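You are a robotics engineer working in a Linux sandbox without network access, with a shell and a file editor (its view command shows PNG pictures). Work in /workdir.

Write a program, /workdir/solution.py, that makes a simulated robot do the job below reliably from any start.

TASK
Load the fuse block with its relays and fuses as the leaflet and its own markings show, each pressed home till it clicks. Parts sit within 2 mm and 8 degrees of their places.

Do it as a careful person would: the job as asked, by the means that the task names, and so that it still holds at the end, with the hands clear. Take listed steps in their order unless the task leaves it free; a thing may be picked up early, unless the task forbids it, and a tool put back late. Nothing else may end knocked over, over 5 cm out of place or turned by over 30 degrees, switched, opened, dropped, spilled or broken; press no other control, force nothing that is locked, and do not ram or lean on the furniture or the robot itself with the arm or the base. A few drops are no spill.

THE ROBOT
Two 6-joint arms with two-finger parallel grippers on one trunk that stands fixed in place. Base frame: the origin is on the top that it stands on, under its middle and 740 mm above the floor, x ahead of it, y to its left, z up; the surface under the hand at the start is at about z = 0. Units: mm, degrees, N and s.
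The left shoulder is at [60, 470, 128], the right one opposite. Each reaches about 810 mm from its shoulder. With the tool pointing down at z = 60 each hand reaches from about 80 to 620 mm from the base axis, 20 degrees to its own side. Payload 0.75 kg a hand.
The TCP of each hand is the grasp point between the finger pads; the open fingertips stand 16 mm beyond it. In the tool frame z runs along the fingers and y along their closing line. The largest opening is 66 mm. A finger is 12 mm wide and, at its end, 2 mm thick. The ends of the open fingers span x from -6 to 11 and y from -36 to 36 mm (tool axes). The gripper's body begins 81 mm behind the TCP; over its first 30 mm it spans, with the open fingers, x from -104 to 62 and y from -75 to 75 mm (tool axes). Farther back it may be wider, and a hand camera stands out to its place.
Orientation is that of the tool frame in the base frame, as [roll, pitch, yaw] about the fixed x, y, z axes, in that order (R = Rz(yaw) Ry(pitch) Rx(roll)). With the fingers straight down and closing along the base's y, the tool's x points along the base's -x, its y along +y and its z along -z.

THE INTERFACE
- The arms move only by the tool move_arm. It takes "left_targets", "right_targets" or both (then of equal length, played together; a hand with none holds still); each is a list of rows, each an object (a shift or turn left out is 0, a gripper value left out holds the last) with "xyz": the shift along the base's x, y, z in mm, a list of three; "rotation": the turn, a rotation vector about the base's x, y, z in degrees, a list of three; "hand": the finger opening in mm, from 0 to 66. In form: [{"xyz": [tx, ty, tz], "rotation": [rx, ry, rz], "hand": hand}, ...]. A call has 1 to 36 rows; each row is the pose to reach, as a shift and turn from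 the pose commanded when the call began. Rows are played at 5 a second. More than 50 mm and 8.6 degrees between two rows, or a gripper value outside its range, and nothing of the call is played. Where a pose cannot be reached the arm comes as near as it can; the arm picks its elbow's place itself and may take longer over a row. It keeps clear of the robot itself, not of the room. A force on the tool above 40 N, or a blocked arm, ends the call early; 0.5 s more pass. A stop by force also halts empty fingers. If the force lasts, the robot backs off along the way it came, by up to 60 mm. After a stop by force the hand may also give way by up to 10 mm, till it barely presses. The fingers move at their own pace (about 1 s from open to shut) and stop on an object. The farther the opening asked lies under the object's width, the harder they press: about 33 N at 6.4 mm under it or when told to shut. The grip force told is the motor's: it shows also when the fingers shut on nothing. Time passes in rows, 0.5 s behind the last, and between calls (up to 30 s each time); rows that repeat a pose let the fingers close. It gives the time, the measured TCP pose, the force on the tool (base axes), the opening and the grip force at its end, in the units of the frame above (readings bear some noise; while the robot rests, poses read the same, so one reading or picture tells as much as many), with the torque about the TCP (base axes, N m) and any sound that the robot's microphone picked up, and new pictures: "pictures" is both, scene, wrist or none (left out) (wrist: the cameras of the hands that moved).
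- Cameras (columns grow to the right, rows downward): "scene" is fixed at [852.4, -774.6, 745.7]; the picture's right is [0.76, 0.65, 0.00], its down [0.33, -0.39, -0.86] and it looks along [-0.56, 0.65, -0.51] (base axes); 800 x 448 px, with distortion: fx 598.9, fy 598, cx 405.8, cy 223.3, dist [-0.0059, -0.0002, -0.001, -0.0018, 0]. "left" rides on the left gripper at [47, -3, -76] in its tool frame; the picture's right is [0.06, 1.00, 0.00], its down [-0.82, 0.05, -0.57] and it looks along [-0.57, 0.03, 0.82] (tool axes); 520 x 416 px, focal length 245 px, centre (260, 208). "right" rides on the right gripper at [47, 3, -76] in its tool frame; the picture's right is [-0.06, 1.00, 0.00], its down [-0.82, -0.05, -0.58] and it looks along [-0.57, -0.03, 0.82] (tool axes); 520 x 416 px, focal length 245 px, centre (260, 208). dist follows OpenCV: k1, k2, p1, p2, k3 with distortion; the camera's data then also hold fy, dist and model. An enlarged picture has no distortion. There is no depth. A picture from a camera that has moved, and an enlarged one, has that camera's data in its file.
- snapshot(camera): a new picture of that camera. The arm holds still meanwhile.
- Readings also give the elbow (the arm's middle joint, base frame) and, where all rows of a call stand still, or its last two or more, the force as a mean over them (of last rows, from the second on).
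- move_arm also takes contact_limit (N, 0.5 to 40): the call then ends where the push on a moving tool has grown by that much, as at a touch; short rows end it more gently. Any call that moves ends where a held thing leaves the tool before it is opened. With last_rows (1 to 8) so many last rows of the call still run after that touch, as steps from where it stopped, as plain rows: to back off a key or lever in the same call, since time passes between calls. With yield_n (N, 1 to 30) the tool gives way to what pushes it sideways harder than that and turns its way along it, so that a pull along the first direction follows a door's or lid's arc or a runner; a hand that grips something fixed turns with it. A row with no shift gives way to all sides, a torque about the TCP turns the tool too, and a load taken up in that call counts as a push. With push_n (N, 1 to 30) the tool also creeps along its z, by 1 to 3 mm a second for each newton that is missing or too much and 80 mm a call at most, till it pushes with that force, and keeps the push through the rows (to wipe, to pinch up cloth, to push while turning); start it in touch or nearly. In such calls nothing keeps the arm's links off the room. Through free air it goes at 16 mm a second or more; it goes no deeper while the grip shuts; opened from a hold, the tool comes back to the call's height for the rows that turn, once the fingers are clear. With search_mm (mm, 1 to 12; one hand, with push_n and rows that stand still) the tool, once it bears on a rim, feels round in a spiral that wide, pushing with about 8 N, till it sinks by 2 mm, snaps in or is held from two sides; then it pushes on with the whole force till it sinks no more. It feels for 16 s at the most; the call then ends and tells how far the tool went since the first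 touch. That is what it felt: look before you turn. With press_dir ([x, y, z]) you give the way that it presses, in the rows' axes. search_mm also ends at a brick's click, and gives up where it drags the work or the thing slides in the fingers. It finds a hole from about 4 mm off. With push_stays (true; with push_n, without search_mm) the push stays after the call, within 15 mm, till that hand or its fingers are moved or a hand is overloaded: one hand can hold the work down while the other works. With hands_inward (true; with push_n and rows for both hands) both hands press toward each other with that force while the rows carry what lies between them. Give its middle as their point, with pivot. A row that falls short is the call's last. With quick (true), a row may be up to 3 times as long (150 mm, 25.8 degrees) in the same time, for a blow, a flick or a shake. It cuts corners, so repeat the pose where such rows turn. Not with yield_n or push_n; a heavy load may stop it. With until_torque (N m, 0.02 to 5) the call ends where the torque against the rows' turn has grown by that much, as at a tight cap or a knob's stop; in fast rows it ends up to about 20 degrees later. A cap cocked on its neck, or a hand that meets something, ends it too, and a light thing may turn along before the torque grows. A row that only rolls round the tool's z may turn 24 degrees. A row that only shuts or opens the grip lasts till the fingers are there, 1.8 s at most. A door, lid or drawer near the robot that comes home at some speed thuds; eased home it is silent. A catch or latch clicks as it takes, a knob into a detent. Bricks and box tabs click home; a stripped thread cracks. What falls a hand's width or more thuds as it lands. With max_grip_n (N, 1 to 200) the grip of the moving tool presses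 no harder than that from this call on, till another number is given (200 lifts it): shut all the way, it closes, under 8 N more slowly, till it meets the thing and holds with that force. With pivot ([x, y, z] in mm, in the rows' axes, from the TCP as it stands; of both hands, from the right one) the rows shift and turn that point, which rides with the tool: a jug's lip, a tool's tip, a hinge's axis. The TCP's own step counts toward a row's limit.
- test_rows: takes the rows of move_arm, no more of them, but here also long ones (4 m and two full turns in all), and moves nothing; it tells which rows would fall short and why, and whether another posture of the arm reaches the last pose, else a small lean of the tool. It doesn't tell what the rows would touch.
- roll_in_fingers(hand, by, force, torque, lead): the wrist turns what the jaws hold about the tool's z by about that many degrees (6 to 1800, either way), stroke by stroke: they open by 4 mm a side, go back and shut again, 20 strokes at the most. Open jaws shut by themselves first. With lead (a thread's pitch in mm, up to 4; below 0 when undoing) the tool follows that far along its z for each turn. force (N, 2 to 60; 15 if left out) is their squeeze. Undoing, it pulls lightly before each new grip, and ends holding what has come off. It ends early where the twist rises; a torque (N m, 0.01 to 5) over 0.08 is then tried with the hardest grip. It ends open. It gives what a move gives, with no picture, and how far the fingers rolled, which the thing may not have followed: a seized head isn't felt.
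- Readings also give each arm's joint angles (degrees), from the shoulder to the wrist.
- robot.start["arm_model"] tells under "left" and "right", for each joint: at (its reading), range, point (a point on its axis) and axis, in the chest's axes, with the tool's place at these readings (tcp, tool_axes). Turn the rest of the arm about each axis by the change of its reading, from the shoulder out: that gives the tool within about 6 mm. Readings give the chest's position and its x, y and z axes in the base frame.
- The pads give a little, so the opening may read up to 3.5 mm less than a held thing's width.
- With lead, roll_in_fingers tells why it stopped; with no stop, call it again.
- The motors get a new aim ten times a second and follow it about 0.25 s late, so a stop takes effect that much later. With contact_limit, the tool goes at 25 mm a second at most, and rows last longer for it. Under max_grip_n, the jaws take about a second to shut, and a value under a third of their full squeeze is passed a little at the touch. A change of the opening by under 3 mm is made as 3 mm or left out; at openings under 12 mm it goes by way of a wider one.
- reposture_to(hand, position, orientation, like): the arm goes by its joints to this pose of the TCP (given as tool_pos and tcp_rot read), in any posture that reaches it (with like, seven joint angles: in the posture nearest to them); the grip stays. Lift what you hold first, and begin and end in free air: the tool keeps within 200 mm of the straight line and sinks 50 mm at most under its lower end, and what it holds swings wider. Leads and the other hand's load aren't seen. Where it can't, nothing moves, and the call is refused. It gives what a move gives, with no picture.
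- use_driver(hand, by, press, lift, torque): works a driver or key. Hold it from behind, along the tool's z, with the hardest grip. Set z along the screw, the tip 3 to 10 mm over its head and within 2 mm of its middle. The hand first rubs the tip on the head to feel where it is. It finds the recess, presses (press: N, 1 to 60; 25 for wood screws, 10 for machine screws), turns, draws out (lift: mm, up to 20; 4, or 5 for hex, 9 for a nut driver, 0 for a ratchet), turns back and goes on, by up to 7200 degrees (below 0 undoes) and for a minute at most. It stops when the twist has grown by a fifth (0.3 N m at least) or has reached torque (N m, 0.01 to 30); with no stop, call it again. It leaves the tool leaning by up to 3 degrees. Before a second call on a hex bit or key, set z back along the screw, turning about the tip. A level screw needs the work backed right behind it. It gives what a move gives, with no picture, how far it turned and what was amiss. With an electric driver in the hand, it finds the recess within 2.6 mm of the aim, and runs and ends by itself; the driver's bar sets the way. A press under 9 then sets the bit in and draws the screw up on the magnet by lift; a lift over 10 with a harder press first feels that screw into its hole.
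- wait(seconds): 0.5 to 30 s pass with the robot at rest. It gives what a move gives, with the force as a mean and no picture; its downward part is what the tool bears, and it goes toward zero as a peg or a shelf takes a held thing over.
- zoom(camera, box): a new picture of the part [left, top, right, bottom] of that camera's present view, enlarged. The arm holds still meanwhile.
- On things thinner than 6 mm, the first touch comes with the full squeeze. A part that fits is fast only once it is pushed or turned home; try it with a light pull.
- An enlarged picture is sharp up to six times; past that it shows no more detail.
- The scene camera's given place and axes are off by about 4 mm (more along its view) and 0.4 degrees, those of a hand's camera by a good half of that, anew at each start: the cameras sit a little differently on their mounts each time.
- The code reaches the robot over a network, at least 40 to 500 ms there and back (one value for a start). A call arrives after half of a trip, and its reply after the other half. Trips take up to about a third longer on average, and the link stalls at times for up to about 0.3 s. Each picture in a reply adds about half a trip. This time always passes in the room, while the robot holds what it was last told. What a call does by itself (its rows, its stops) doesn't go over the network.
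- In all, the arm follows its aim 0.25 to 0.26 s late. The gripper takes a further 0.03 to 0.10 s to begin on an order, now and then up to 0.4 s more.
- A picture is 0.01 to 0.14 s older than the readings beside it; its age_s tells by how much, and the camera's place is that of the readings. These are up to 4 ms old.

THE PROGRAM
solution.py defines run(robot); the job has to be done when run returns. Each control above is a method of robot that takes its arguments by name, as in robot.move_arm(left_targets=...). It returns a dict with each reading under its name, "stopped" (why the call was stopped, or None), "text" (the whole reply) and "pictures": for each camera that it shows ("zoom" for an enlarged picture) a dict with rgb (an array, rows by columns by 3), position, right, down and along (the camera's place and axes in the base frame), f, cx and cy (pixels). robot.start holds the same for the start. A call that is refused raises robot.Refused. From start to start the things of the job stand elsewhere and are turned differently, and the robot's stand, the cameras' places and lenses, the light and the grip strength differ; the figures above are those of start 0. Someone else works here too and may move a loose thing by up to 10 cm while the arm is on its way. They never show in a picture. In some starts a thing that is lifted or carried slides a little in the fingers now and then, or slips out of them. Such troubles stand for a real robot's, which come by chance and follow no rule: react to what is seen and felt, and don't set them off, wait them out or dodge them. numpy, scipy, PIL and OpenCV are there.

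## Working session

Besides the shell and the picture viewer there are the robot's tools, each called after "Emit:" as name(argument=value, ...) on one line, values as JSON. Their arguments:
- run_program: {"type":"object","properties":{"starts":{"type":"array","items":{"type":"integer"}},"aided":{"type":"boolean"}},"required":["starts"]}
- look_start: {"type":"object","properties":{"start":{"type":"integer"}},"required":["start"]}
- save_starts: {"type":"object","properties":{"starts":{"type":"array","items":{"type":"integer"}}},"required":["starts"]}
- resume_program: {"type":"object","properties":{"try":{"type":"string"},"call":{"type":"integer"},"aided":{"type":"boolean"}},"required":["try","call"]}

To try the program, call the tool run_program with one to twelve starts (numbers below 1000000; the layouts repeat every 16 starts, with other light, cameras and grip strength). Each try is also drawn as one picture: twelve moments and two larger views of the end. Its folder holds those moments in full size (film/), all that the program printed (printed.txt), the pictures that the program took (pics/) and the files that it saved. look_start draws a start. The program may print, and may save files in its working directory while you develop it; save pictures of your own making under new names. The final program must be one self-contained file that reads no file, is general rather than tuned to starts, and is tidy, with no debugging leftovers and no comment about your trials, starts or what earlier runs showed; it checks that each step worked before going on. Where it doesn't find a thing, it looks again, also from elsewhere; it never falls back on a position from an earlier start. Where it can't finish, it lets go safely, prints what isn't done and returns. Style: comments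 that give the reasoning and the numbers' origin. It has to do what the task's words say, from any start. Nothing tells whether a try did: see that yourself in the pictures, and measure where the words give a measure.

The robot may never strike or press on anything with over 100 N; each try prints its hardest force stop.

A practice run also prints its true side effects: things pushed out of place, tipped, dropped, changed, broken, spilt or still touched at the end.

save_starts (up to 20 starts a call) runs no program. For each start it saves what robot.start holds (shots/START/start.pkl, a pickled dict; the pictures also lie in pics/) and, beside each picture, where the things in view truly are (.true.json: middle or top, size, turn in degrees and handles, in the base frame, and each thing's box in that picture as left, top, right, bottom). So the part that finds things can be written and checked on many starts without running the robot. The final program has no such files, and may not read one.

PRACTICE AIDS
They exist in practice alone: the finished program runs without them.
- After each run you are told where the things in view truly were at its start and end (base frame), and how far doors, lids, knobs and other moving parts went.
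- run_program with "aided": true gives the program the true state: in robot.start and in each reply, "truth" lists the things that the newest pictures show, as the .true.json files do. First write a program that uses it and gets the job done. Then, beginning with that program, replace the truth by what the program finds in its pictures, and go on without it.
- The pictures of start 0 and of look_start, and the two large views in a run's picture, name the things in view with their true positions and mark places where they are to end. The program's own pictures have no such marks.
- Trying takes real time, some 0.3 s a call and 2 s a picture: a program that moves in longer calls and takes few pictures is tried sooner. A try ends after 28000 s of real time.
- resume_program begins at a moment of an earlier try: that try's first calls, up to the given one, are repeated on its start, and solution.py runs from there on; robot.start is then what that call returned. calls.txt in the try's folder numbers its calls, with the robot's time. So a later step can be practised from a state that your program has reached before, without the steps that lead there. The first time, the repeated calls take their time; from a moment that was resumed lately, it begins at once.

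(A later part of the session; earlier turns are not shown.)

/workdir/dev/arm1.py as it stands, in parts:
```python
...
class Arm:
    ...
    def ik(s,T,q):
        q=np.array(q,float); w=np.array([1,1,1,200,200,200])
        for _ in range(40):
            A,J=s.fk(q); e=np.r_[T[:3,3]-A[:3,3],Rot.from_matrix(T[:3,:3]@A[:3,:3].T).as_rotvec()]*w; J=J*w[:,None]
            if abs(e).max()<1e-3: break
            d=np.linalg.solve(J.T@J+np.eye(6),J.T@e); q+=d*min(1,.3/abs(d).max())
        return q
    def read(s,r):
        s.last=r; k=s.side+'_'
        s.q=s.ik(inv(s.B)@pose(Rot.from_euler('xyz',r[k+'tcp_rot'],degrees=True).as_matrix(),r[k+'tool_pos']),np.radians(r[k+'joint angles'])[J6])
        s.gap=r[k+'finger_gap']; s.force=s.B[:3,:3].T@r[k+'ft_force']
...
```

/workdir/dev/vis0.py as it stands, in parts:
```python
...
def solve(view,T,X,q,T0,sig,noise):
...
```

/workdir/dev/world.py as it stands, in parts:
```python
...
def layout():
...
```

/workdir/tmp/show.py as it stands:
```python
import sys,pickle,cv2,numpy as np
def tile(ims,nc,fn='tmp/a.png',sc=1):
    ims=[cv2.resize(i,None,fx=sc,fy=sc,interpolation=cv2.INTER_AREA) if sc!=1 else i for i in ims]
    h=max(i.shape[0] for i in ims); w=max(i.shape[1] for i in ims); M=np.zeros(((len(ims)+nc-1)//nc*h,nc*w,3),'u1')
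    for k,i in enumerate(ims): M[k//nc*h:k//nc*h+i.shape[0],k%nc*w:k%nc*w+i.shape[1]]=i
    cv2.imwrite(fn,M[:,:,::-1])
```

View /workdir/tmp/a.png

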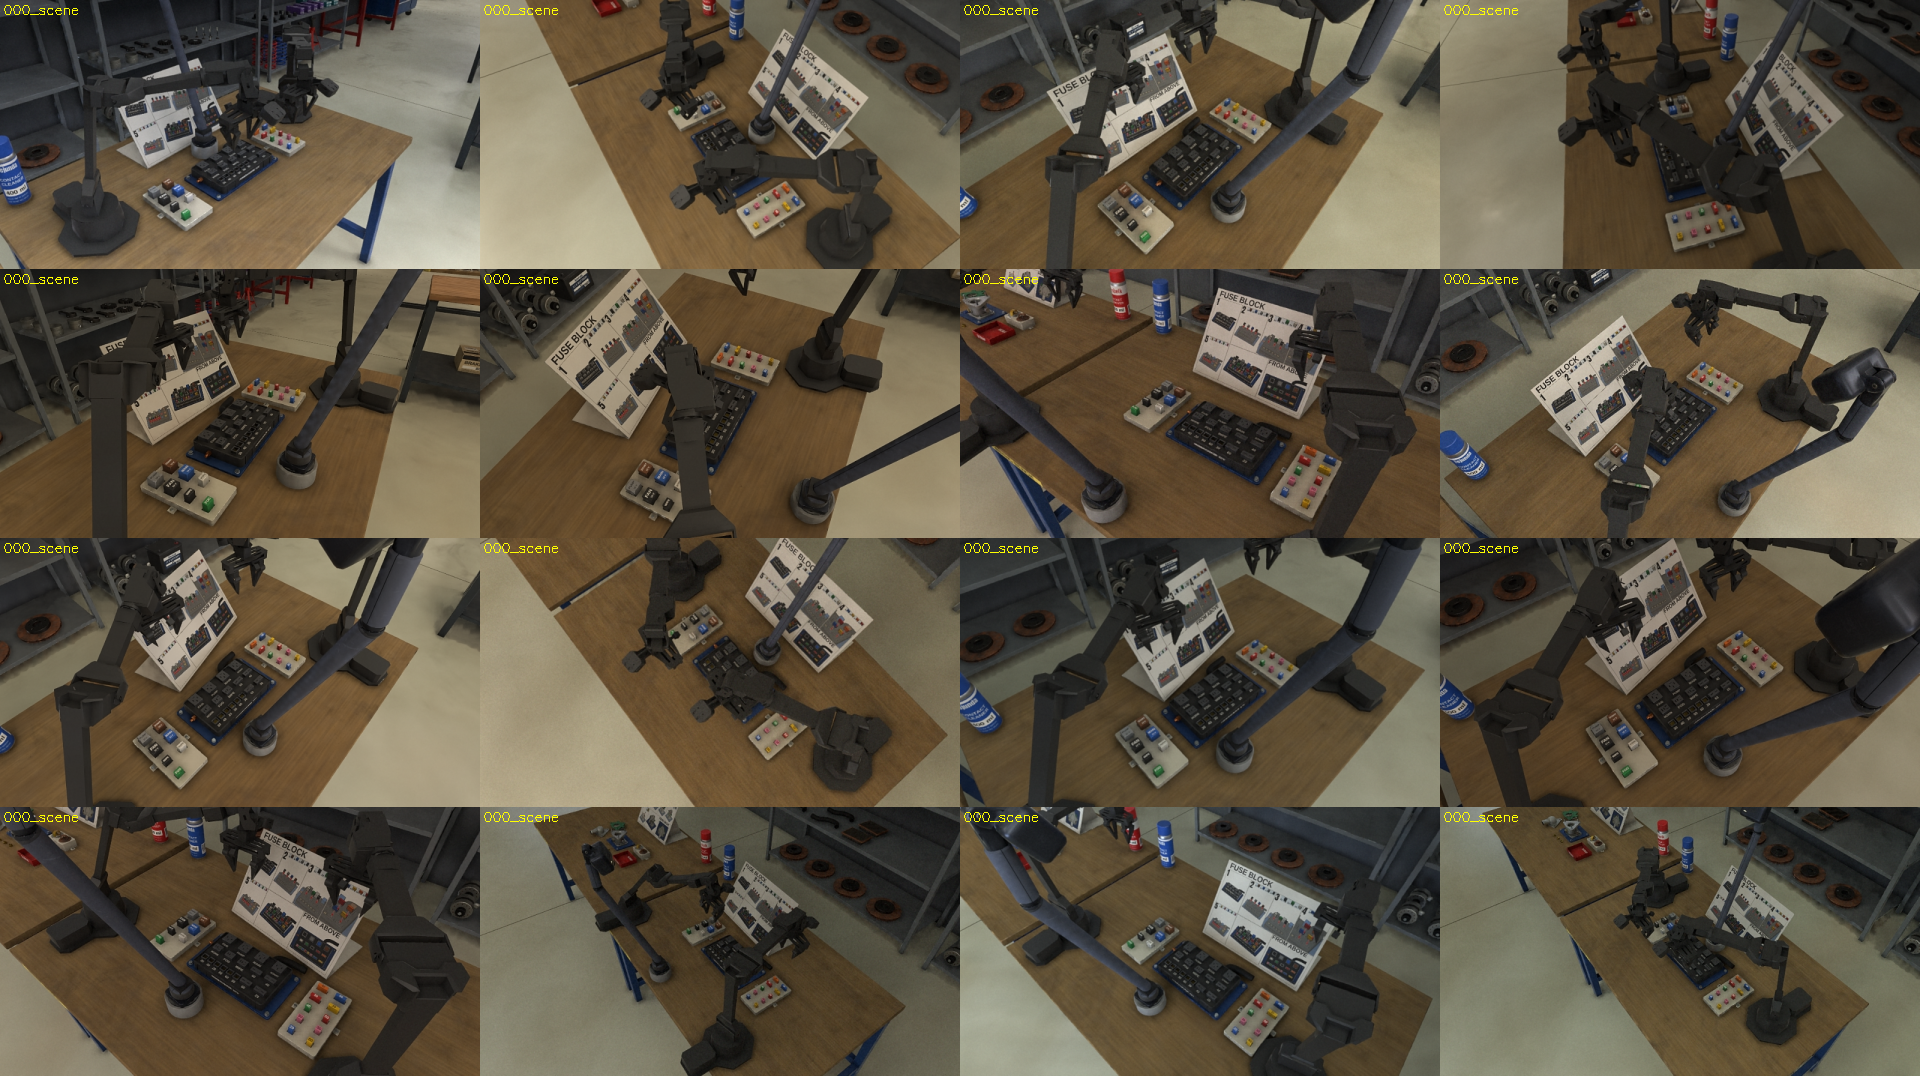

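```bash
mkdir -p /workdir/src && cd /workdir && cat > src/a_model.py <<'E'
"""Load the fuse block: cube relays, micro relays, maxi fuses, cartridge fuses.

The arms read their pose several millimetres and degrees wrong, so all that
matters is measured in the hand's own camera: the block by the lettering on its
deck, a part by the lettering on its top.

Lengths are in mm.  Poses are 4x4 matrices in the block's frame: the origin is
on the bench under the block's middle, u runs along the lettering, v up the
lettering and z up.  A part's frame lies in the middle of its top face.
"""
from collections import namedtuple
from functools import lru_cache

import cv2
import numpy as np
from scipy.spatial.transform import Rotation as Rot

# ------------------------------------------------------------------ the product
# The sizes in this section were measured on the block and its parts.

# size: along u, v and z, blades included.  stored, seated: the height of the
# top in a tray and when home.  mouth: the height of the socket's opening.
Kind = namedtuple('Kind', 'name size stored seated mouth')
CUBE = Kind('cube relay', (28, 28, 37), 40.2, 73.3, 46)
MICRO = Kind('micro relay', (23, 15.5, 37), 40.2, 73.3, 46)
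MAXI = Kind('maxi fuse', (29, 9, 33), 36.1, 69.3, 46)
CARTRIDGE = Kind('cartridge fuse', (14, 12, 27), 37.1, 61.3, 42)
STEPS = (CUBE, MICRO, MAXI, CARTRIDGE)  # the leaflet's steps 2 to 5

# ink: 1 for light lettering, -1 for dark.  scale: the lettering's size along u
# and v against the same word on the deck.  lift: how far up v it is centred.
Part = namedtuple('Part', 'kind text colour ink scale lift')
PARTS = (
    Part(CUBE, 'FAN', 'black', 1, (1.060, 1.060), 3.7),
    Part(CUBE, 'PUMP', 'grey', -1, (.825, .825), 3.7),
    Part(CUBE, 'MAIN', 'blue', 1, (.830, .830), 3.7),
    Part(CUBE, 'START', 'brown', 1, (.830, .830), 3.7),
    Part(MICRO, 'HORN', 'white', -1, (.670, .670), .7),
    Part(MICRO, 'FOG', 'green', 1, (.790, .790), .7),
    Part(MICRO, 'WIPE', 'black', 1, (.660, .660), .7),
    Part(MAXI, '20', 'yellow', -1, (.830, .830), .7),
    Part(MAXI, '40', 'orange', -1, (.830, .830), .7),
    Part(MAXI, '50', 'red', 1, (.830, .830), .7),
    Part(MAXI, '60', 'blue', 1, (.830, .830), .7),
    Part(CARTRIDGE, '20', 'blue', 1, (.960, .960), .7),
    Part(CARTRIDGE, '30', 'pink', -1, (.960, .960), .7),
    Part(CARTRIDGE, '40', 'green', 1, (.960, .960), .7),
    Part(CARTRIDGE, '50', 'red', 1, (.960, .960), .7),
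    Part(CARTRIDGE, '60', 'yellow', -1, (.960, .960), .7),
)

# Each socket takes the part that bears the word printed beside it on the deck.
Socket = namedtuple('Socket', 'part u v label_v')
DECK = 34.0
SOCKETS = tuple(
    Socket(next(p for p in PARTS if (p.kind, p.text) == (kind, text)), first + pitch * i, v, label_v)
    for kind, words, first, pitch, v, label_v in (
        (CUBE, 'FAN PUMP MAIN START', -93, 62, 50, 27.1),
        (MICRO, 'HORN FOG WIPE', -96, 48, -1, -17.65),
        (MAXI, '50 40', 50, 48, -1, -14.4),
        (MAXI, '60 20', 50, 48, -49, -62.4),
        (CARTRIDGE, '30 40 20 50 60 30', -104, 24, -49, -63.87))
    for i, text in enumerate(words.split()))
LABELS = tuple((s.part.text, s.u, s.label_v) for s in SOCKETS)

# The typeface as strokes (points x,y; capitals are 20 high, strokes 4 wide).
GLYPHS = {
    'A': '1.5,1.5 9,19 16.5,1.5; 5,6.5 13,6.5',
    'E': '14,18 2.5,18 2,2 15,2; 2,10 13.5,10',
    'F': '2,1.5 2,18 12.5,18; 2,9 12.5,9',
    'G': '16.5,15.5 13,18 8,18 3.5,16 2,10.5 3.5,4 7.5,1.5 13,2 17.5,3.5 17.5,9 12,9',
    'H': '2.5,1.5 2.5,18; 14.5,1.5 14.5,18; 1.5,10 15.5,10',
    'I': '2,1.5 2,18',
    'M': '1.5,1.5 3,18.5 10,2 17,18.5 18.5,1.5',
    'N': '2,1.5 2.5,18.5 15,1 15,18',
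    'O': '8.5,18 4,16 2,10 4,3.5 9.5,1.5 16,3.5 18,10 16,16 11,18 8.5,18',
    'P': '2,1.5 2,18 10.5,18 14,16 14,11.5 11,9 1.5,8.5',
    'R': '2,1.5 2,18 11,18 14.5,16 15,12 11.5,9 2,9; 10,9 15,1.5',
    'S': '14.5,16 11,18 6,18 3,16 3.5,11.5 15,8 15.5,4 13,1.5 6,0.5 2,3.5',
    'T': '2,18 15,18; 8.5,18 8.5,1.5',
    'U': '2,18 2,5 4.5,2.5 9,1.5 13,2.5 15,5.5 15,18',
    'W': '2.5,18 7.5,1 13.5,18.5 19.5,1 24.5,18',
    '0': '5,18 3,16 2,8.5 3.5,3 7,1.5 10.5,3 12,9 11,16 9,18 5,18',
    '2': '2.5,16 5.5,18 9.5,18 11.5,15.5 11,12 3,4.5 1.5,2 12.5,2',
    '3': '2,16 6,18.5 11,17 11.5,13 6.5,10 12,7.5 11.5,2.5 5,1.5 1.5,4.5',
    '4': '11.5,1.5 11,18.5 1.5,6 14.5,5.5',
    '5': '11,18 3,18 2.5,10 8.5,11.5 12.5,9 11.5,3 6,1.5 2,4',
    '6': '11,17 6.5,18.5 3.5,16.5 2,10 3.5,3 8,1.5 12,3.5 12,9.5 8.5,11.5 2.5,10',
}
# A word on the deck: its height, and where each letter begins, from its middle.
WORDS = {
    'FAN': (7.40, (-9.99, -4.27, 3.62)),
    'PUMP': (6.58, (-12.92, -6.77, .01, 7.79)),
    'MAIN': (7.43, (-12.94, -4.35, 3.51, 6.33)),
    'START': (5.70, (-13.34, -7.97, -3.20, 2.91, 8.42)),
    'HORN': (6.72, (-13.15, -6.77, .75, 7.26)),
    'FOG': (7.50, (-10.67, -4.70, 3.45)),
    'WIPE': (7.54, (-13.71, -2.89, -.06, 6.87)),
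    '40': (7.48, (-6.02, .15)),
    **{text: (7.48, (-5.62, .15)) for text in ('20', '30', '50', '60')},
}


def name(part):
    return f'{part.colour} {part.kind.name} {part.text}'


# ------------------------------------------------------------------------ poses

def pose(rotation=np.eye(3), position=(0, 0, 0)):
    T = np.eye(4)
    T[:3, :3], T[:3, 3] = rotation, position
    return T


def shift(*position):
    return pose(position=position)


def turn(axis, degrees):
    return pose(Rot.from_euler(axis, degrees, degrees=True).as_matrix())


def inv(T):
    return pose(T[:3, :3].T, -T[:3, :3].T @ T[:3, 3])


def apply(T, points):
    return np.asarray(points, float) @ T[:3, :3].T + T[:3, 3]


def from_twist(x):
    """The pose for a shift x[:3] and a rotation vector x[3:] (radians)."""
    return pose(cv2.Rodrigues(np.array(x[3:], float))[0], x[:3])


def to_twist(T):
    return np.r_[T[:3, 3], Rot.from_matrix(T[:3, :3]).as_rotvec()]


def heading(T):
    """The turn of a pose's first axis about the vertical, in degrees."""
    return np.degrees(np.arctan2(T[1, 0], T[0, 0]))


def upright(T):
    return shift(*T[:3, 3]) @ turn('z', heading(T))


E
cat > src/b_vision.py <<'E'
# ----------------------------------------------------------------------- seeing

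class View:
    """A picture.  T, where methods take it, leads from a thing's frame to the camera's."""

    def __init__(self, picture):
        self.rgb = picture['rgb']
        self.grey = cv2.cvtColor(self.rgb, cv2.COLOR_RGB2GRAY).astype('f4')
        self.f, self.centre = picture['f'], np.array([picture['cx'], picture['cy']])
        axes = np.array([picture['right'], picture['down'], picture['along']]).T
        self.given = pose(Rot.from_matrix(axes).as_matrix(), picture['position'])

    def project(self, T, points):
        X = apply(T, points)
        return X[..., :2] / np.maximum(X[..., 2:], 1) * self.f + self.centre

    def shows(self, T, points):
        q = self.project(T, points)
        return ((q > 1) & (q < np.array(self.grey.shape[::-1]) - 2)).all(-1) & (apply(T, points)[..., 2] > 10)

    def plan(self, T, centre, half, k, image=None):
        """The level plane round centre as seen from straight above, k pixels to the mm."""
        q = self.project(T, plane(centre, half, k)).astype('f4')
        return cv2.remap(self.grey if image is None else image, q[..., 0], q[..., 1], cv2.INTER_LINEAR)

    def box(self, T, point, radius):
        """The zoom box that holds a ball round the point, enlarged six times at most."""
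        size = np.array(self.grey.shape[::-1], float)
        half = size * np.clip(radius * self.f / max(apply(T, point)[2], 1) / size[1], 1 / 12, .5)
        middle = np.clip(self.project(T, point), half, size - half)
        return [int(round(x)) for x in (*(middle - half), *(middle + half))]


def plane(centre, half, k):
    u, v = np.meshgrid(*[np.arange(-round(h * k), round(h * k) + 1) / k for h in half])
    return np.dstack([u, v, 0 * u]) + centre


def blur(image, pixels):
    return cv2.GaussianBlur(image, (0, 0), pixels)


def lettering(labels, centre, half, k, scale=(1, 1)):
    """Draws words (text, u, v) on the grid of plane(): 1 on the ink, 0 beside it."""
    size, fine = [2 * round(h * k) + 1 for h in half], 5
    image = np.zeros((size[1] * fine, size[0] * fine), 'u1')
    for text, u, v in labels:
        height, starts = WORDS[text]
        width = max(1, round(height / 5 * scale[1] * k * fine) - 1)
        for letter, start in zip(text, starts):
            for stroke in GLYPHS[letter].split(';'):
                P = np.array([p.split(',') for p in stroke.split()], float) * height / 20
                P = (P + [start, -height / 2]) * scale + [u - centre[0], v - centre[1]]
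                P = (P * k + np.array(size) / 2) * fine - .5
                cv2.polylines(image, [np.round(P * 16).astype('i4')], False, 255, width, cv2.LINE_AA, 4)
    return cv2.resize(image.astype('f4') / 255, size, interpolation=cv2.INTER_AREA)


def best_match(image, pattern):
    """The highest correlation, and its place in pixels from the image's middle."""
    R = cv2.matchTemplate(image, pattern, cv2.TM_CCOEFF_NORMED)
    _, score, _, (x, y) = cv2.minMaxLoc(R)
    if x in (0, R.shape[1] - 1) or y in (0, R.shape[0] - 1):
        return 0., np.zeros(2)
    sides = np.array([[R[y, x - 1], R[y - 1, x]], [R[y, x + 1], R[y + 1, x]]])
    between = .5 * (sides[0] - sides[1]) / np.minimum(sides.sum(0) - 2 * score, -1e-9)
    return score, np.array([x, y]) + between - (np.array(R.shape[::-1]) - 1) / 2


def light_strokes(view, T, centre, half, k):
    """A plan of what is white and narrower than 6 mm, as the deck's lettering is."""
    plan = view.plan(T, centre, half, 2 * k, view.rgb.min(2).astype('f4'))
    plan = cv2.morphologyEx(plan, cv2.MORPH_TOPHAT, np.ones((round(6 * k) * 2 + 1,) * 2))
    plan = np.minimum(plan, np.percentile(plan, 99.5))
    return blur(plan, 2.)[::2, ::2] + np.random.default_rng(0).normal(0, .5, plane(centre, half, k).shape[:2]).astype('f4')


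DECK_MIDDLE, DECK_HALF = np.array([0, -18, DECK]), np.array([116, 52])  # the span of its lettering


def search_block(view, middle, reach):
    """Poses in the base frame at which the deck's lettering may lie, the likeliest first."""
    k = .5
    plan = light_strokes(view, inv(view.given), (*middle, DECK), (reach + 130,) * 2, k)
    pattern = blur(lettering(LABELS, DECK_MIDDLE, DECK_HALF, k), 1.)
    found = []
    for yaw in range(0, 360, 2):
        warp = cv2.getRotationMatrix2D(((plan.shape[0] - 1) / 2,) * 2, yaw, 1)
        score, at = best_match(cv2.warpAffine(plan, warp, plan.shape), pattern)
        found.append((score, yaw, shift(*middle, 0) @ turn('z', yaw) @ shift(*(at / k - DECK_MIDDLE[:2]), 0)))
    tops = [f for i, f in enumerate(found) if f[0] >= max(found[(i + j) % len(found)][0] for j in range(-5, 6))]
    return [f[2] for f in sorted(tops, key=lambda f: -f[0])[:3]]


def rough_deck(view, T):
    """Slides all the lettering at once into place: an uncalibrated arm is up to 25 mm and 6 degrees off."""
    k, best = 1., (0, T)
    pattern = blur(lettering(LABELS, DECK_MIDDLE, DECK_HALF, k), 1.)
    eye = inv(T)[:3, 3]
    for rise in range(-16, 17, 8):
        for yaw in range(-6, 7, 2):
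            trial = T @ shift(*eye) @ turn('z', yaw) @ shift(*(-eye + [0, 0, rise]))
            score, at = best_match(light_strokes(view, trial, DECK_MIDDLE, DECK_HALF + 36, k), pattern)
            if score > best[0]:
                best = (score, trial @ shift(*at / k, 0))
    return best[1]


@lru_cache(None)
def deck_marks(letters, k):
    """Every run of so many letters on the deck: its middle, half size and pattern."""
    marks = []
    for label in LABELS:
        text, u, v = label
        height, starts = WORDS[text]
        edges = (*starts, -starts[0])
        for a, b in zip(edges, edges[letters:]):
            if b - a > 4:  # a lone I could slide along itself
                centre = np.array([u + (a + b) / 2, v, DECK])
                half = np.round(np.array([(b - a) / 2 + .5, height / 2 + 1]) * k) / k
                marks.append((centre, half, blur(lettering([label], centre, half, k), .3 * k)))
    return marks


def fit_points(view, T, points, pixels, noise, prior, spread):
    """Least squares for T.  What the points leave open stays as the prior has it,
    whose spread is that of the camera's own shift and turn."""
    for _ in range(6):
        X = apply(T, points)
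        z = X[:, 2:]
        miss = (pixels - view.project(T, points)) * z / view.f
        D = np.stack([np.c_[z / z, 0 * z, -X[:, :1] / z], np.c_[0 * z, z / z, -X[:, 1:2] / z]], 1) @ T[:3, :3]
        J = np.concatenate([D, np.cross(points[:, None], D)], 2)
        weight = 1 / np.hypot(noise, np.linalg.norm(miss, axis=1) / 2)  # stray matches count less
        R = T[:3, :3]
        to_camera = np.block([[R, np.cross(np.eye(3), T[:3, 3]) @ R], [0 * R, R]])
        A = np.vstack([(J * weight[:, None, None]).reshape(-1, 6), to_camera / spread[:, None]])
        b = np.r_[(miss * weight[:, None]).ravel(), -to_twist(T @ inv(prior)) / spread]
        T = T @ from_twist(np.linalg.lstsq(A, b, rcond=None)[0])
    return T, np.linalg.norm(miss, axis=1)


def fit_deck(view, T, off_mm, off_degrees):
    """Refines T on the deck's letters.  Gives T and how many letters agree with it."""
    prior, spread, k = T, np.array([off_mm] * 3 + [np.radians(off_degrees)] * 3), 4
    # Pairs of letters are told apart from 7 mm off; single ones still show when fingers hide the rest.
    for letters, reach, least in ((2, 7, .72), (2, 3, .72), (1, 1.5, .85), (1, 1, .85)):
        points, pixels = [], []
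        for centre, half, pattern in deck_marks(letters, k):
            if view.shows(T, centre + [[-half[0], -half[1], 0], [half[0], half[1], 0]]).all():
                score, at = best_match(view.plan(T, centre, half + reach, k), pattern)
                if score > least:
                    points.append(centre)
                    pixels.append(view.project(T, centre + [*at / k, 0]))
        if not points:
            return prior, 0
        T, miss = fit_points(view, T, np.array(points), np.array(pixels), reach / 10, prior, spread)
    return T, int((miss < .25).sum())


@lru_cache(None)
def face(part, k):
    """The lettering on a part's top: its middle, half size and pattern."""
    height, starts = WORDS[part.text]
    centre = np.array([0, part.lift, 0])
    half = np.round((np.array([-starts[0], height / 2]) * part.scale + .9) * k) / k
    return centre, half, lettering([(part.text, 0, part.lift)], centre, half, k, part.scale)


def spot_parts(view, T, middle, half):
    """The parts that stand in a tray round middle, as (score, part, pose)."""
    k, found = 3, []
    for part in PARTS:
        centre, size, pattern = face(part, k)
        level = np.array([*middle, part.kind.stored])
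        R = cv2.matchTemplate(view.plan(T, level, half, k), part.ink * blur(pattern, .3 * k), cv2.TM_CCOEFF_NORMED)
        places = plane(level - centre, half - size, k)
        for y, x in np.argwhere((R > .6) & (R == cv2.dilate(R, np.ones((8 * k, 8 * k))))):
            found.append((float(R[y, x]), part, shift(*places[y, x])))
    return found


def fit_face(view, T, part, spread, reach):
    """Refines a part's T on the lettering of its top.  spread is how far T may be off, in the
    part's axes.  Gives T and the share of the picture's contrast that the lettering explains."""
    k, prior, spread = 6, T, np.r_[spread[:3], np.radians(spread[3:])]
    centre, half, ink = face(part, k)
    pattern, best = part.ink * blur(ink, .4 * k), (0, T)
    sight = inv(T)[:3, 3] / np.linalg.norm(T[:3, 3])
    for nearer in (0, -reach / 2, reach / 2):
        trial = T @ shift(*sight * nearer)
        score, at = best_match(view.plan(trial, centre, half + reach, k), pattern)
        if score > best[0]:
            best = (score, trial @ shift(*at / k, 0))
    T, X = best[1], plane(centre, half, k).reshape(-1, 3)
    for soft in (.7, .7, .5, .5, .4, .4) + (.3,) * 8:
        pattern = blur(ink, soft * k)
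        image = blur(view.plan(T, centre, half + 2, k), (soft - .05) * k)[2 * k:-2 * k, 2 * k:-2 * k]
        # The fingers shade the top unevenly, so brightness and contrast are fitted 2.5 mm at a time.
        mean, level = blur(pattern, 2.5 * k), blur(image, 2.5 * k)
        gain = (blur(pattern * image, 2.5 * k) - mean * level) / (blur(pattern ** 2, 2.5 * k) - mean ** 2 + 1e-4)
        gain = part.ink * np.maximum(part.ink * gain, 1)
        miss = (level + gain * (pattern - mean) - image).ravel()
        slope = np.stack([(g * gain).ravel() for g in np.gradient(pattern, 1 / k)[::-1]], 1)
        ray = X - inv(T)[:3, 3]
        slope = np.c_[slope, -(slope * ray[:, :2]).sum(1) / ray[:, 2]]
        J = np.c_[slope, np.cross(X, slope)]
        noise = 25 * miss.var() + 1e-3  # about 25 neighbouring samples err alike
        T = T @ from_twist(np.linalg.solve(J.T @ J / noise + np.diag(spread ** -2.),
                                           J.T @ miss / noise - to_twist(inv(prior) @ T) / spread ** 2))
    return T, 1 - miss.var() / ((image - level).var() + 1e-3)


E
cat > tmp/t1.py <<'E'
import sys,pickle,time; sys.path[:0]=['dev','tmp']
exec(open('src/a_model.py').read()); exec(open('src/b_vision.py').read())
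import world; np.set_printoptions(precision=2,suppress=True,linewidth=200)
M,P=world.layout()
def trueB(s): a,t=P[s%16]; return shift(*t,0)@turn('z',np.degrees(a))@shift(277,-20,0)
if __name__=='__main__':
  for s in range(16):
    st=pickle.load(open(f'shots/{s}/start.pkl','rb')); out=[]
    for cam in ('scene','left','right'):
        t=time.time(); V=View(st['pictures'][cam]); c=search_block(V,(250,0),250)
        e=[to_twist(inv(trueB(s))@x) for x in c]; ok=[i for i,x in enumerate(e) if np.linalg.norm(x[:2])<35 and abs(x[5])<.15]
        out.append((cam,ok,e[ok[0]][:2].round().tolist() if ok else None))
    print(s,out,round(time.time()-t,2))
  for run,s in (('005_start5',5),('005_start4',4),('004_start14',14)):
    for l in pickle.load(open(f'runs/{run}/log.pkl','rb')):
        if l['kind']=='szoom':
            V=View(l['r']['pictures']['zoom']); c=search_block(V,(250,0),250); T=rough_deck(V,inv(V.given)@c[0]); T,n=fit_deck(V,T,6,.6)
            print(s,round(V.f),to_twist(inv(trueB(s))@c[0]),n,to_twist(inv(trueB(s))@V.given@T))
E
python tmp/t1.py
```

```text
0 [('scene', [0], [-14.0, -14.0]), ('left', [], None), ('right', [], None)] 0.71
1 [('scene', [0], [-4.0, -3.0]), ('left', [], None), ('right', [0], [16.0, 2.0])] 0.83
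2 [('scene', [0], [-12.0, -4.0]), ('left', [], None), ('right', [2], [9.0, 19.0])] 0.79
3 [('scene', [0], [0.0, 2.0]), ('left', [], None), ('right', [], None)] 0.84
4 [('scene', [0], [-2.0, -8.0]), ('left', [], None), ('right', [], None)] 0.84
5 [('scene', [0], [5.0, -7.0]), ('left', [0], [-19.0, 16.0]), ('right', [0], [19.0, 20.0])] 0.67
6 [('scene', [0], [-3.0, -6.0]), ('left', [], None), ('right', [], None)] 0.65
7 [('scene', [0], [1.0, -0.0]), ('left', [0], [3.0, 7.0]), ('right', [1], [-19.0, -0.0])] 0.64
8 [('scene', [0], [-0.0, 0.0]), ('left', [], None), ('right', [], None)] 0.67
9 [('scene', [0], [2.0, -13.0]), ('left', [0], [-14.0, 9.0]), ('right', [], None)] 0.68
10 [('scene', [0], [2.0, 4.0]), ('left', [1], [10.0, 26.0]), ('right', [], None)] 0.66
11 [('scene', [0], [-3.0, 5.0]), ('left', [], None), ('right', [], None)] 0.57
12 [('scene', [0], [-7.0, -8.0]), ('left', [], None), ('right', [], None)] 0.72
13 [('scene', [0], [-2.0, -10.0]), ('left', [0], [2.0, -1.0]), ('right', [], None)] 0.7
14 [('scene', [0], [-2.0, -3.0]), ('left', [], None), ('right', [], None)] 1.18
15 [('scene', [0], [0.0, 6.0]), ('left', [], None), ('right', [], None)] 1.19
5 889 [ 3.15 -8.02  0.    0.    0.    0.01] 44 [ 5.65 -7.18 -3.79 -0.01  0.   -0.  ]
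5 2784 [-202.57  -43.69    0.      0.      0.      2.  ] 0 [-194.87  -40.11  -16.     -0.      0.      2.04]
5 2954 [ 3.51 46.63  0.    0.    0.    3.12] 0 [ 2.34 45.31  0.    0.    0.   -3.13]
5 2468 [-368.37  -59.17    0.      0.      0.      2.  ] 0 [-374.85  -33.68  -16.     -0.      0.      2.  ]
5 3269 [64.73 -9.81  0.    0.    0.    2.  ] 0 [ 75.42  -3.59 -16.    -0.     0.     2.  ]
4 869 [-2.45 -8.54  0.    0.    0.   -0.01] 25 [-1.85 -8.02 -0.53  0.    0.   -0.01]
4 2671 [-2.94 -8.72  0.    0.    0.   -0.01] 36 [-1.87 -8.43 -0.77  0.    0.   -0.01]
4 2952 [-2.9  -8.75  0.    0.    0.   -0.01] 29 [-1.89 -8.41 -0.78  0.    0.   -0.01]
4 2255 [-203.85   14.33    0.     -0.     -0.     -1.65] 0 [-209.57    9.63    8.     -0.     -0.     -1.62]
4 3149 [ 23.24 -25.8    0.     0.     0.     2.05] 0 [ 46.13 -13.63 -16.     0.    -0.     2.02]
```

```bash
cd /workdir && python tmp/an3.py | cut -c1-150 | awk 'NR%3==1 || /left|right/' | head -30; python - <<'E'
import pickle,numpy as np
exec(open('tmp/pf.py').read().split("if __name__")[0])
L=pickle.load(open('runs/008_start4/log.pkl','rb'))
class R: start=L[0]['r']
for side in ('left','right'):
    A=Arm(R,side,L[0]['B'])
    for e in [e for e in L if e['kind']=='pic' and 'fit' in e and e['side']==side and e['tag'] in('block','tray','after')][:24:3]:
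        print(side,e['tag'],np.degrees(e['q']).round(),np.degrees(A.ik(e['fit']@inv(A.mount),e['q'])-e['q']))
E
```

```text
7 left [ 45.54  -2.17 -75.79] [0.24 0.24 0.21]
[ 64.  41.  50.  12.  67. -26.] [-5.02  5.3  -4.83] [ 2.24 -3.74 -5.13] [ 0.99 -0.69  1.55 -2.7   0.37 -4.39] 12
[ 58.  44.  46.  25.  66. -45.] [-6.15  5.29 -7.36] [ 1.88 -4.17 -4.9 ] [ 0.91 -1.01  2.32 -2.59 -0.16 -4.79] 7
[ 64.  44.  47.  18.  65. -34.] [-5.35  5.71 -6.08] [ 2.   -4.   -5.08] [ 0.91 -0.85  1.93 -2.55  0.18 -4.66] 12
[ 60.  40.  52.   4.  84. -27.] [-3.91  4.92 -0.62] [ 2.6  -1.86 -5.39] [ 1.07 -0.2   0.34 -2.68  1.39 -4.16] 14
fail 0.38710322976112366 (2, np.float64(0.000786941721203744), np.float64(0.9332576394081116))
7 right [ 47.5    1.4  -76.68] [0.25 0.15 0.16]
[ 48.  10. 101.   2.  69. -48.] [-1.03 -3.81  0.12] [-2.58 -0.48  1.65] [ 0.81  0.36 -0.53 -2.23  1.77 -0.03] 9
[ 52.  12.  95.   6.  65. -33.] [-1.04 -3.15 -1.33] [-2.47 -0.52  1.62] [ 0.68  0.54 -0.75 -2.05  1.86 -0.18] 8
[ 47.   3. 117.  24.  47. -58.] [-4.87 -3.43 -3.14] [-2.17 -0.09  2.62] [ 0.68  0.32 -0.36 -2.08  1.8  -0.32] 8
[ 44.  15. 102.  45.  46. -78.] [-8.16 -1.53 -4.5 ] [-1.87 -0.05  2.95] [ 0.64  0.34 -0.41 -2.15  1.98 -0.16] 5
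fail 0.403896689414978 (2, np.float64(0.0007154959777352049), np.float64(0.9333982467651367))
0 left [ 45.81  -1.77 -75.83] [0.23 0.2  0.2 ]
[82. 29. 69.  1. 81. -8.] [ 3.32 -7.45 -4.02] [-1.14  0.12 -0.93] [-0.38  1.02 -0.9   0.32 -1.2  -1.39] 5
[ 70.   2. 120.  27.  22. -35.] [ 1.92 -5.31 -0.06] [-0.71 -1.92 -0.54] [ 0.54  0.62 -0.34 -1.48 -1.78  0.15] 9
[ 69.  13.  94.   3.  71. -23.] [ 1.97 -6.07 -3.9 ] [-0.92 -1.42 -0.97] [ 0.51  0.54 -0.   -1.03 -1.89 -0.21] 16
[80. 15. 95.  2. 63. -7.] [ 1.51 -7.09 -3.45] [-1.1  -1.48 -0.99] [ 0.49  0.74 -0.28 -1.33 -1.79 -0.1 ] 6
fail 0.26315680146217346 None
0 right [ 47.24   1.67 -76.06] [0.17 0.2  0.24]
[82. 30. 72.  2. 65. -6.] [ 2.28 -6.68  1.63] [1.28 3.36 1.4 ] [-1.9  -1.73  2.88  4.73 -1.55 -4.62] 4
[ 70.  -1. 116.  21.  37. -35.] [ 3.52 -3.05  3.01] [0.95 2.35 0.73] [-2.29 -0.25  0.14  5.52  1.61 -5.66] 7
[ 76.  25.  79.   7.  59. -19.] [ 2.32 -5.2   2.32] [0.57 2.85 1.23] [-1.76 -0.67  0.86  4.23  0.59 -4.13] 6
left block [ 73.  37.  52.  -1.  92. -11.] [ 0.46 -0.75  1.43  0.31 -2.92  1.99]
left block [ 66.  40.  59.   4.  70. -19.] [ 0.51 -0.71  1.43 -0.14 -2.91  2.28]
left block [ 67.  40.  59.   5.  70. -19.] [ 0.51 -0.67  1.4  -0.18 -2.91  2.2 ]
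left tray [ 58.  -4. 129.  -1.  59. -27.] [ 1.23 -0.78  1.01  0.61 -2.55  2.63]
left block [ 64.  24.  82.   0.  75. -21.] [ 0.67 -0.64  1.16  0.09 -2.7   2.24]
left tray [ 67.  -7. 132.  -0.  58. -17.] [ 1.4  -0.29  0.43  0.56 -2.18  2.79]
left block [ 73.  43.  51.  -0.  89. -12.] [ 0.36 -0.63  1.33  0.47 -2.82  1.87]
left after [ 73.  39.  55.  -1.  85. -12.] [ 0.51 -0.75  1.51  0.14 -3.09  2.08]
right block [ 69.  15.  85.  -2.  80. -28.] [-0.17  1.19 -1.5  -0.89  1.6  -1.62]
right tray [ 48.  -9. 134.   1.  53. -48.] [-0.05  1.6  -1.56 -1.24  1.51 -1.21]
right block [ 79.  32.  72.   1.  74. -17.] [-0.17  1.04 -1.4  -0.85  1.69 -1.61]
right tray [ 56. -30. 142.   2.  66. -40.] [-0.94  1.75 -1.15 -0.82  0.95 -2.39]
right block [ 75.  19.  94.   1.  66. -21.] [-0.31  1.09 -1.45 -0.86  1.85 -1.78]
right block [ 76.  19.  94.   1.  66. -20.] [-0.28  1.   -1.26 -0.83  1.58 -1.7 ]
right tray [ 43.  -3. 128.   1.  53. -53.] [ 0.16  1.69 -1.93 -1.32  1.96 -0.95]
right block [ 67.  13. 101.   1.  66. -29.] [-0.57  1.4  -1.81 -0.41  2.07 -2.24]
```

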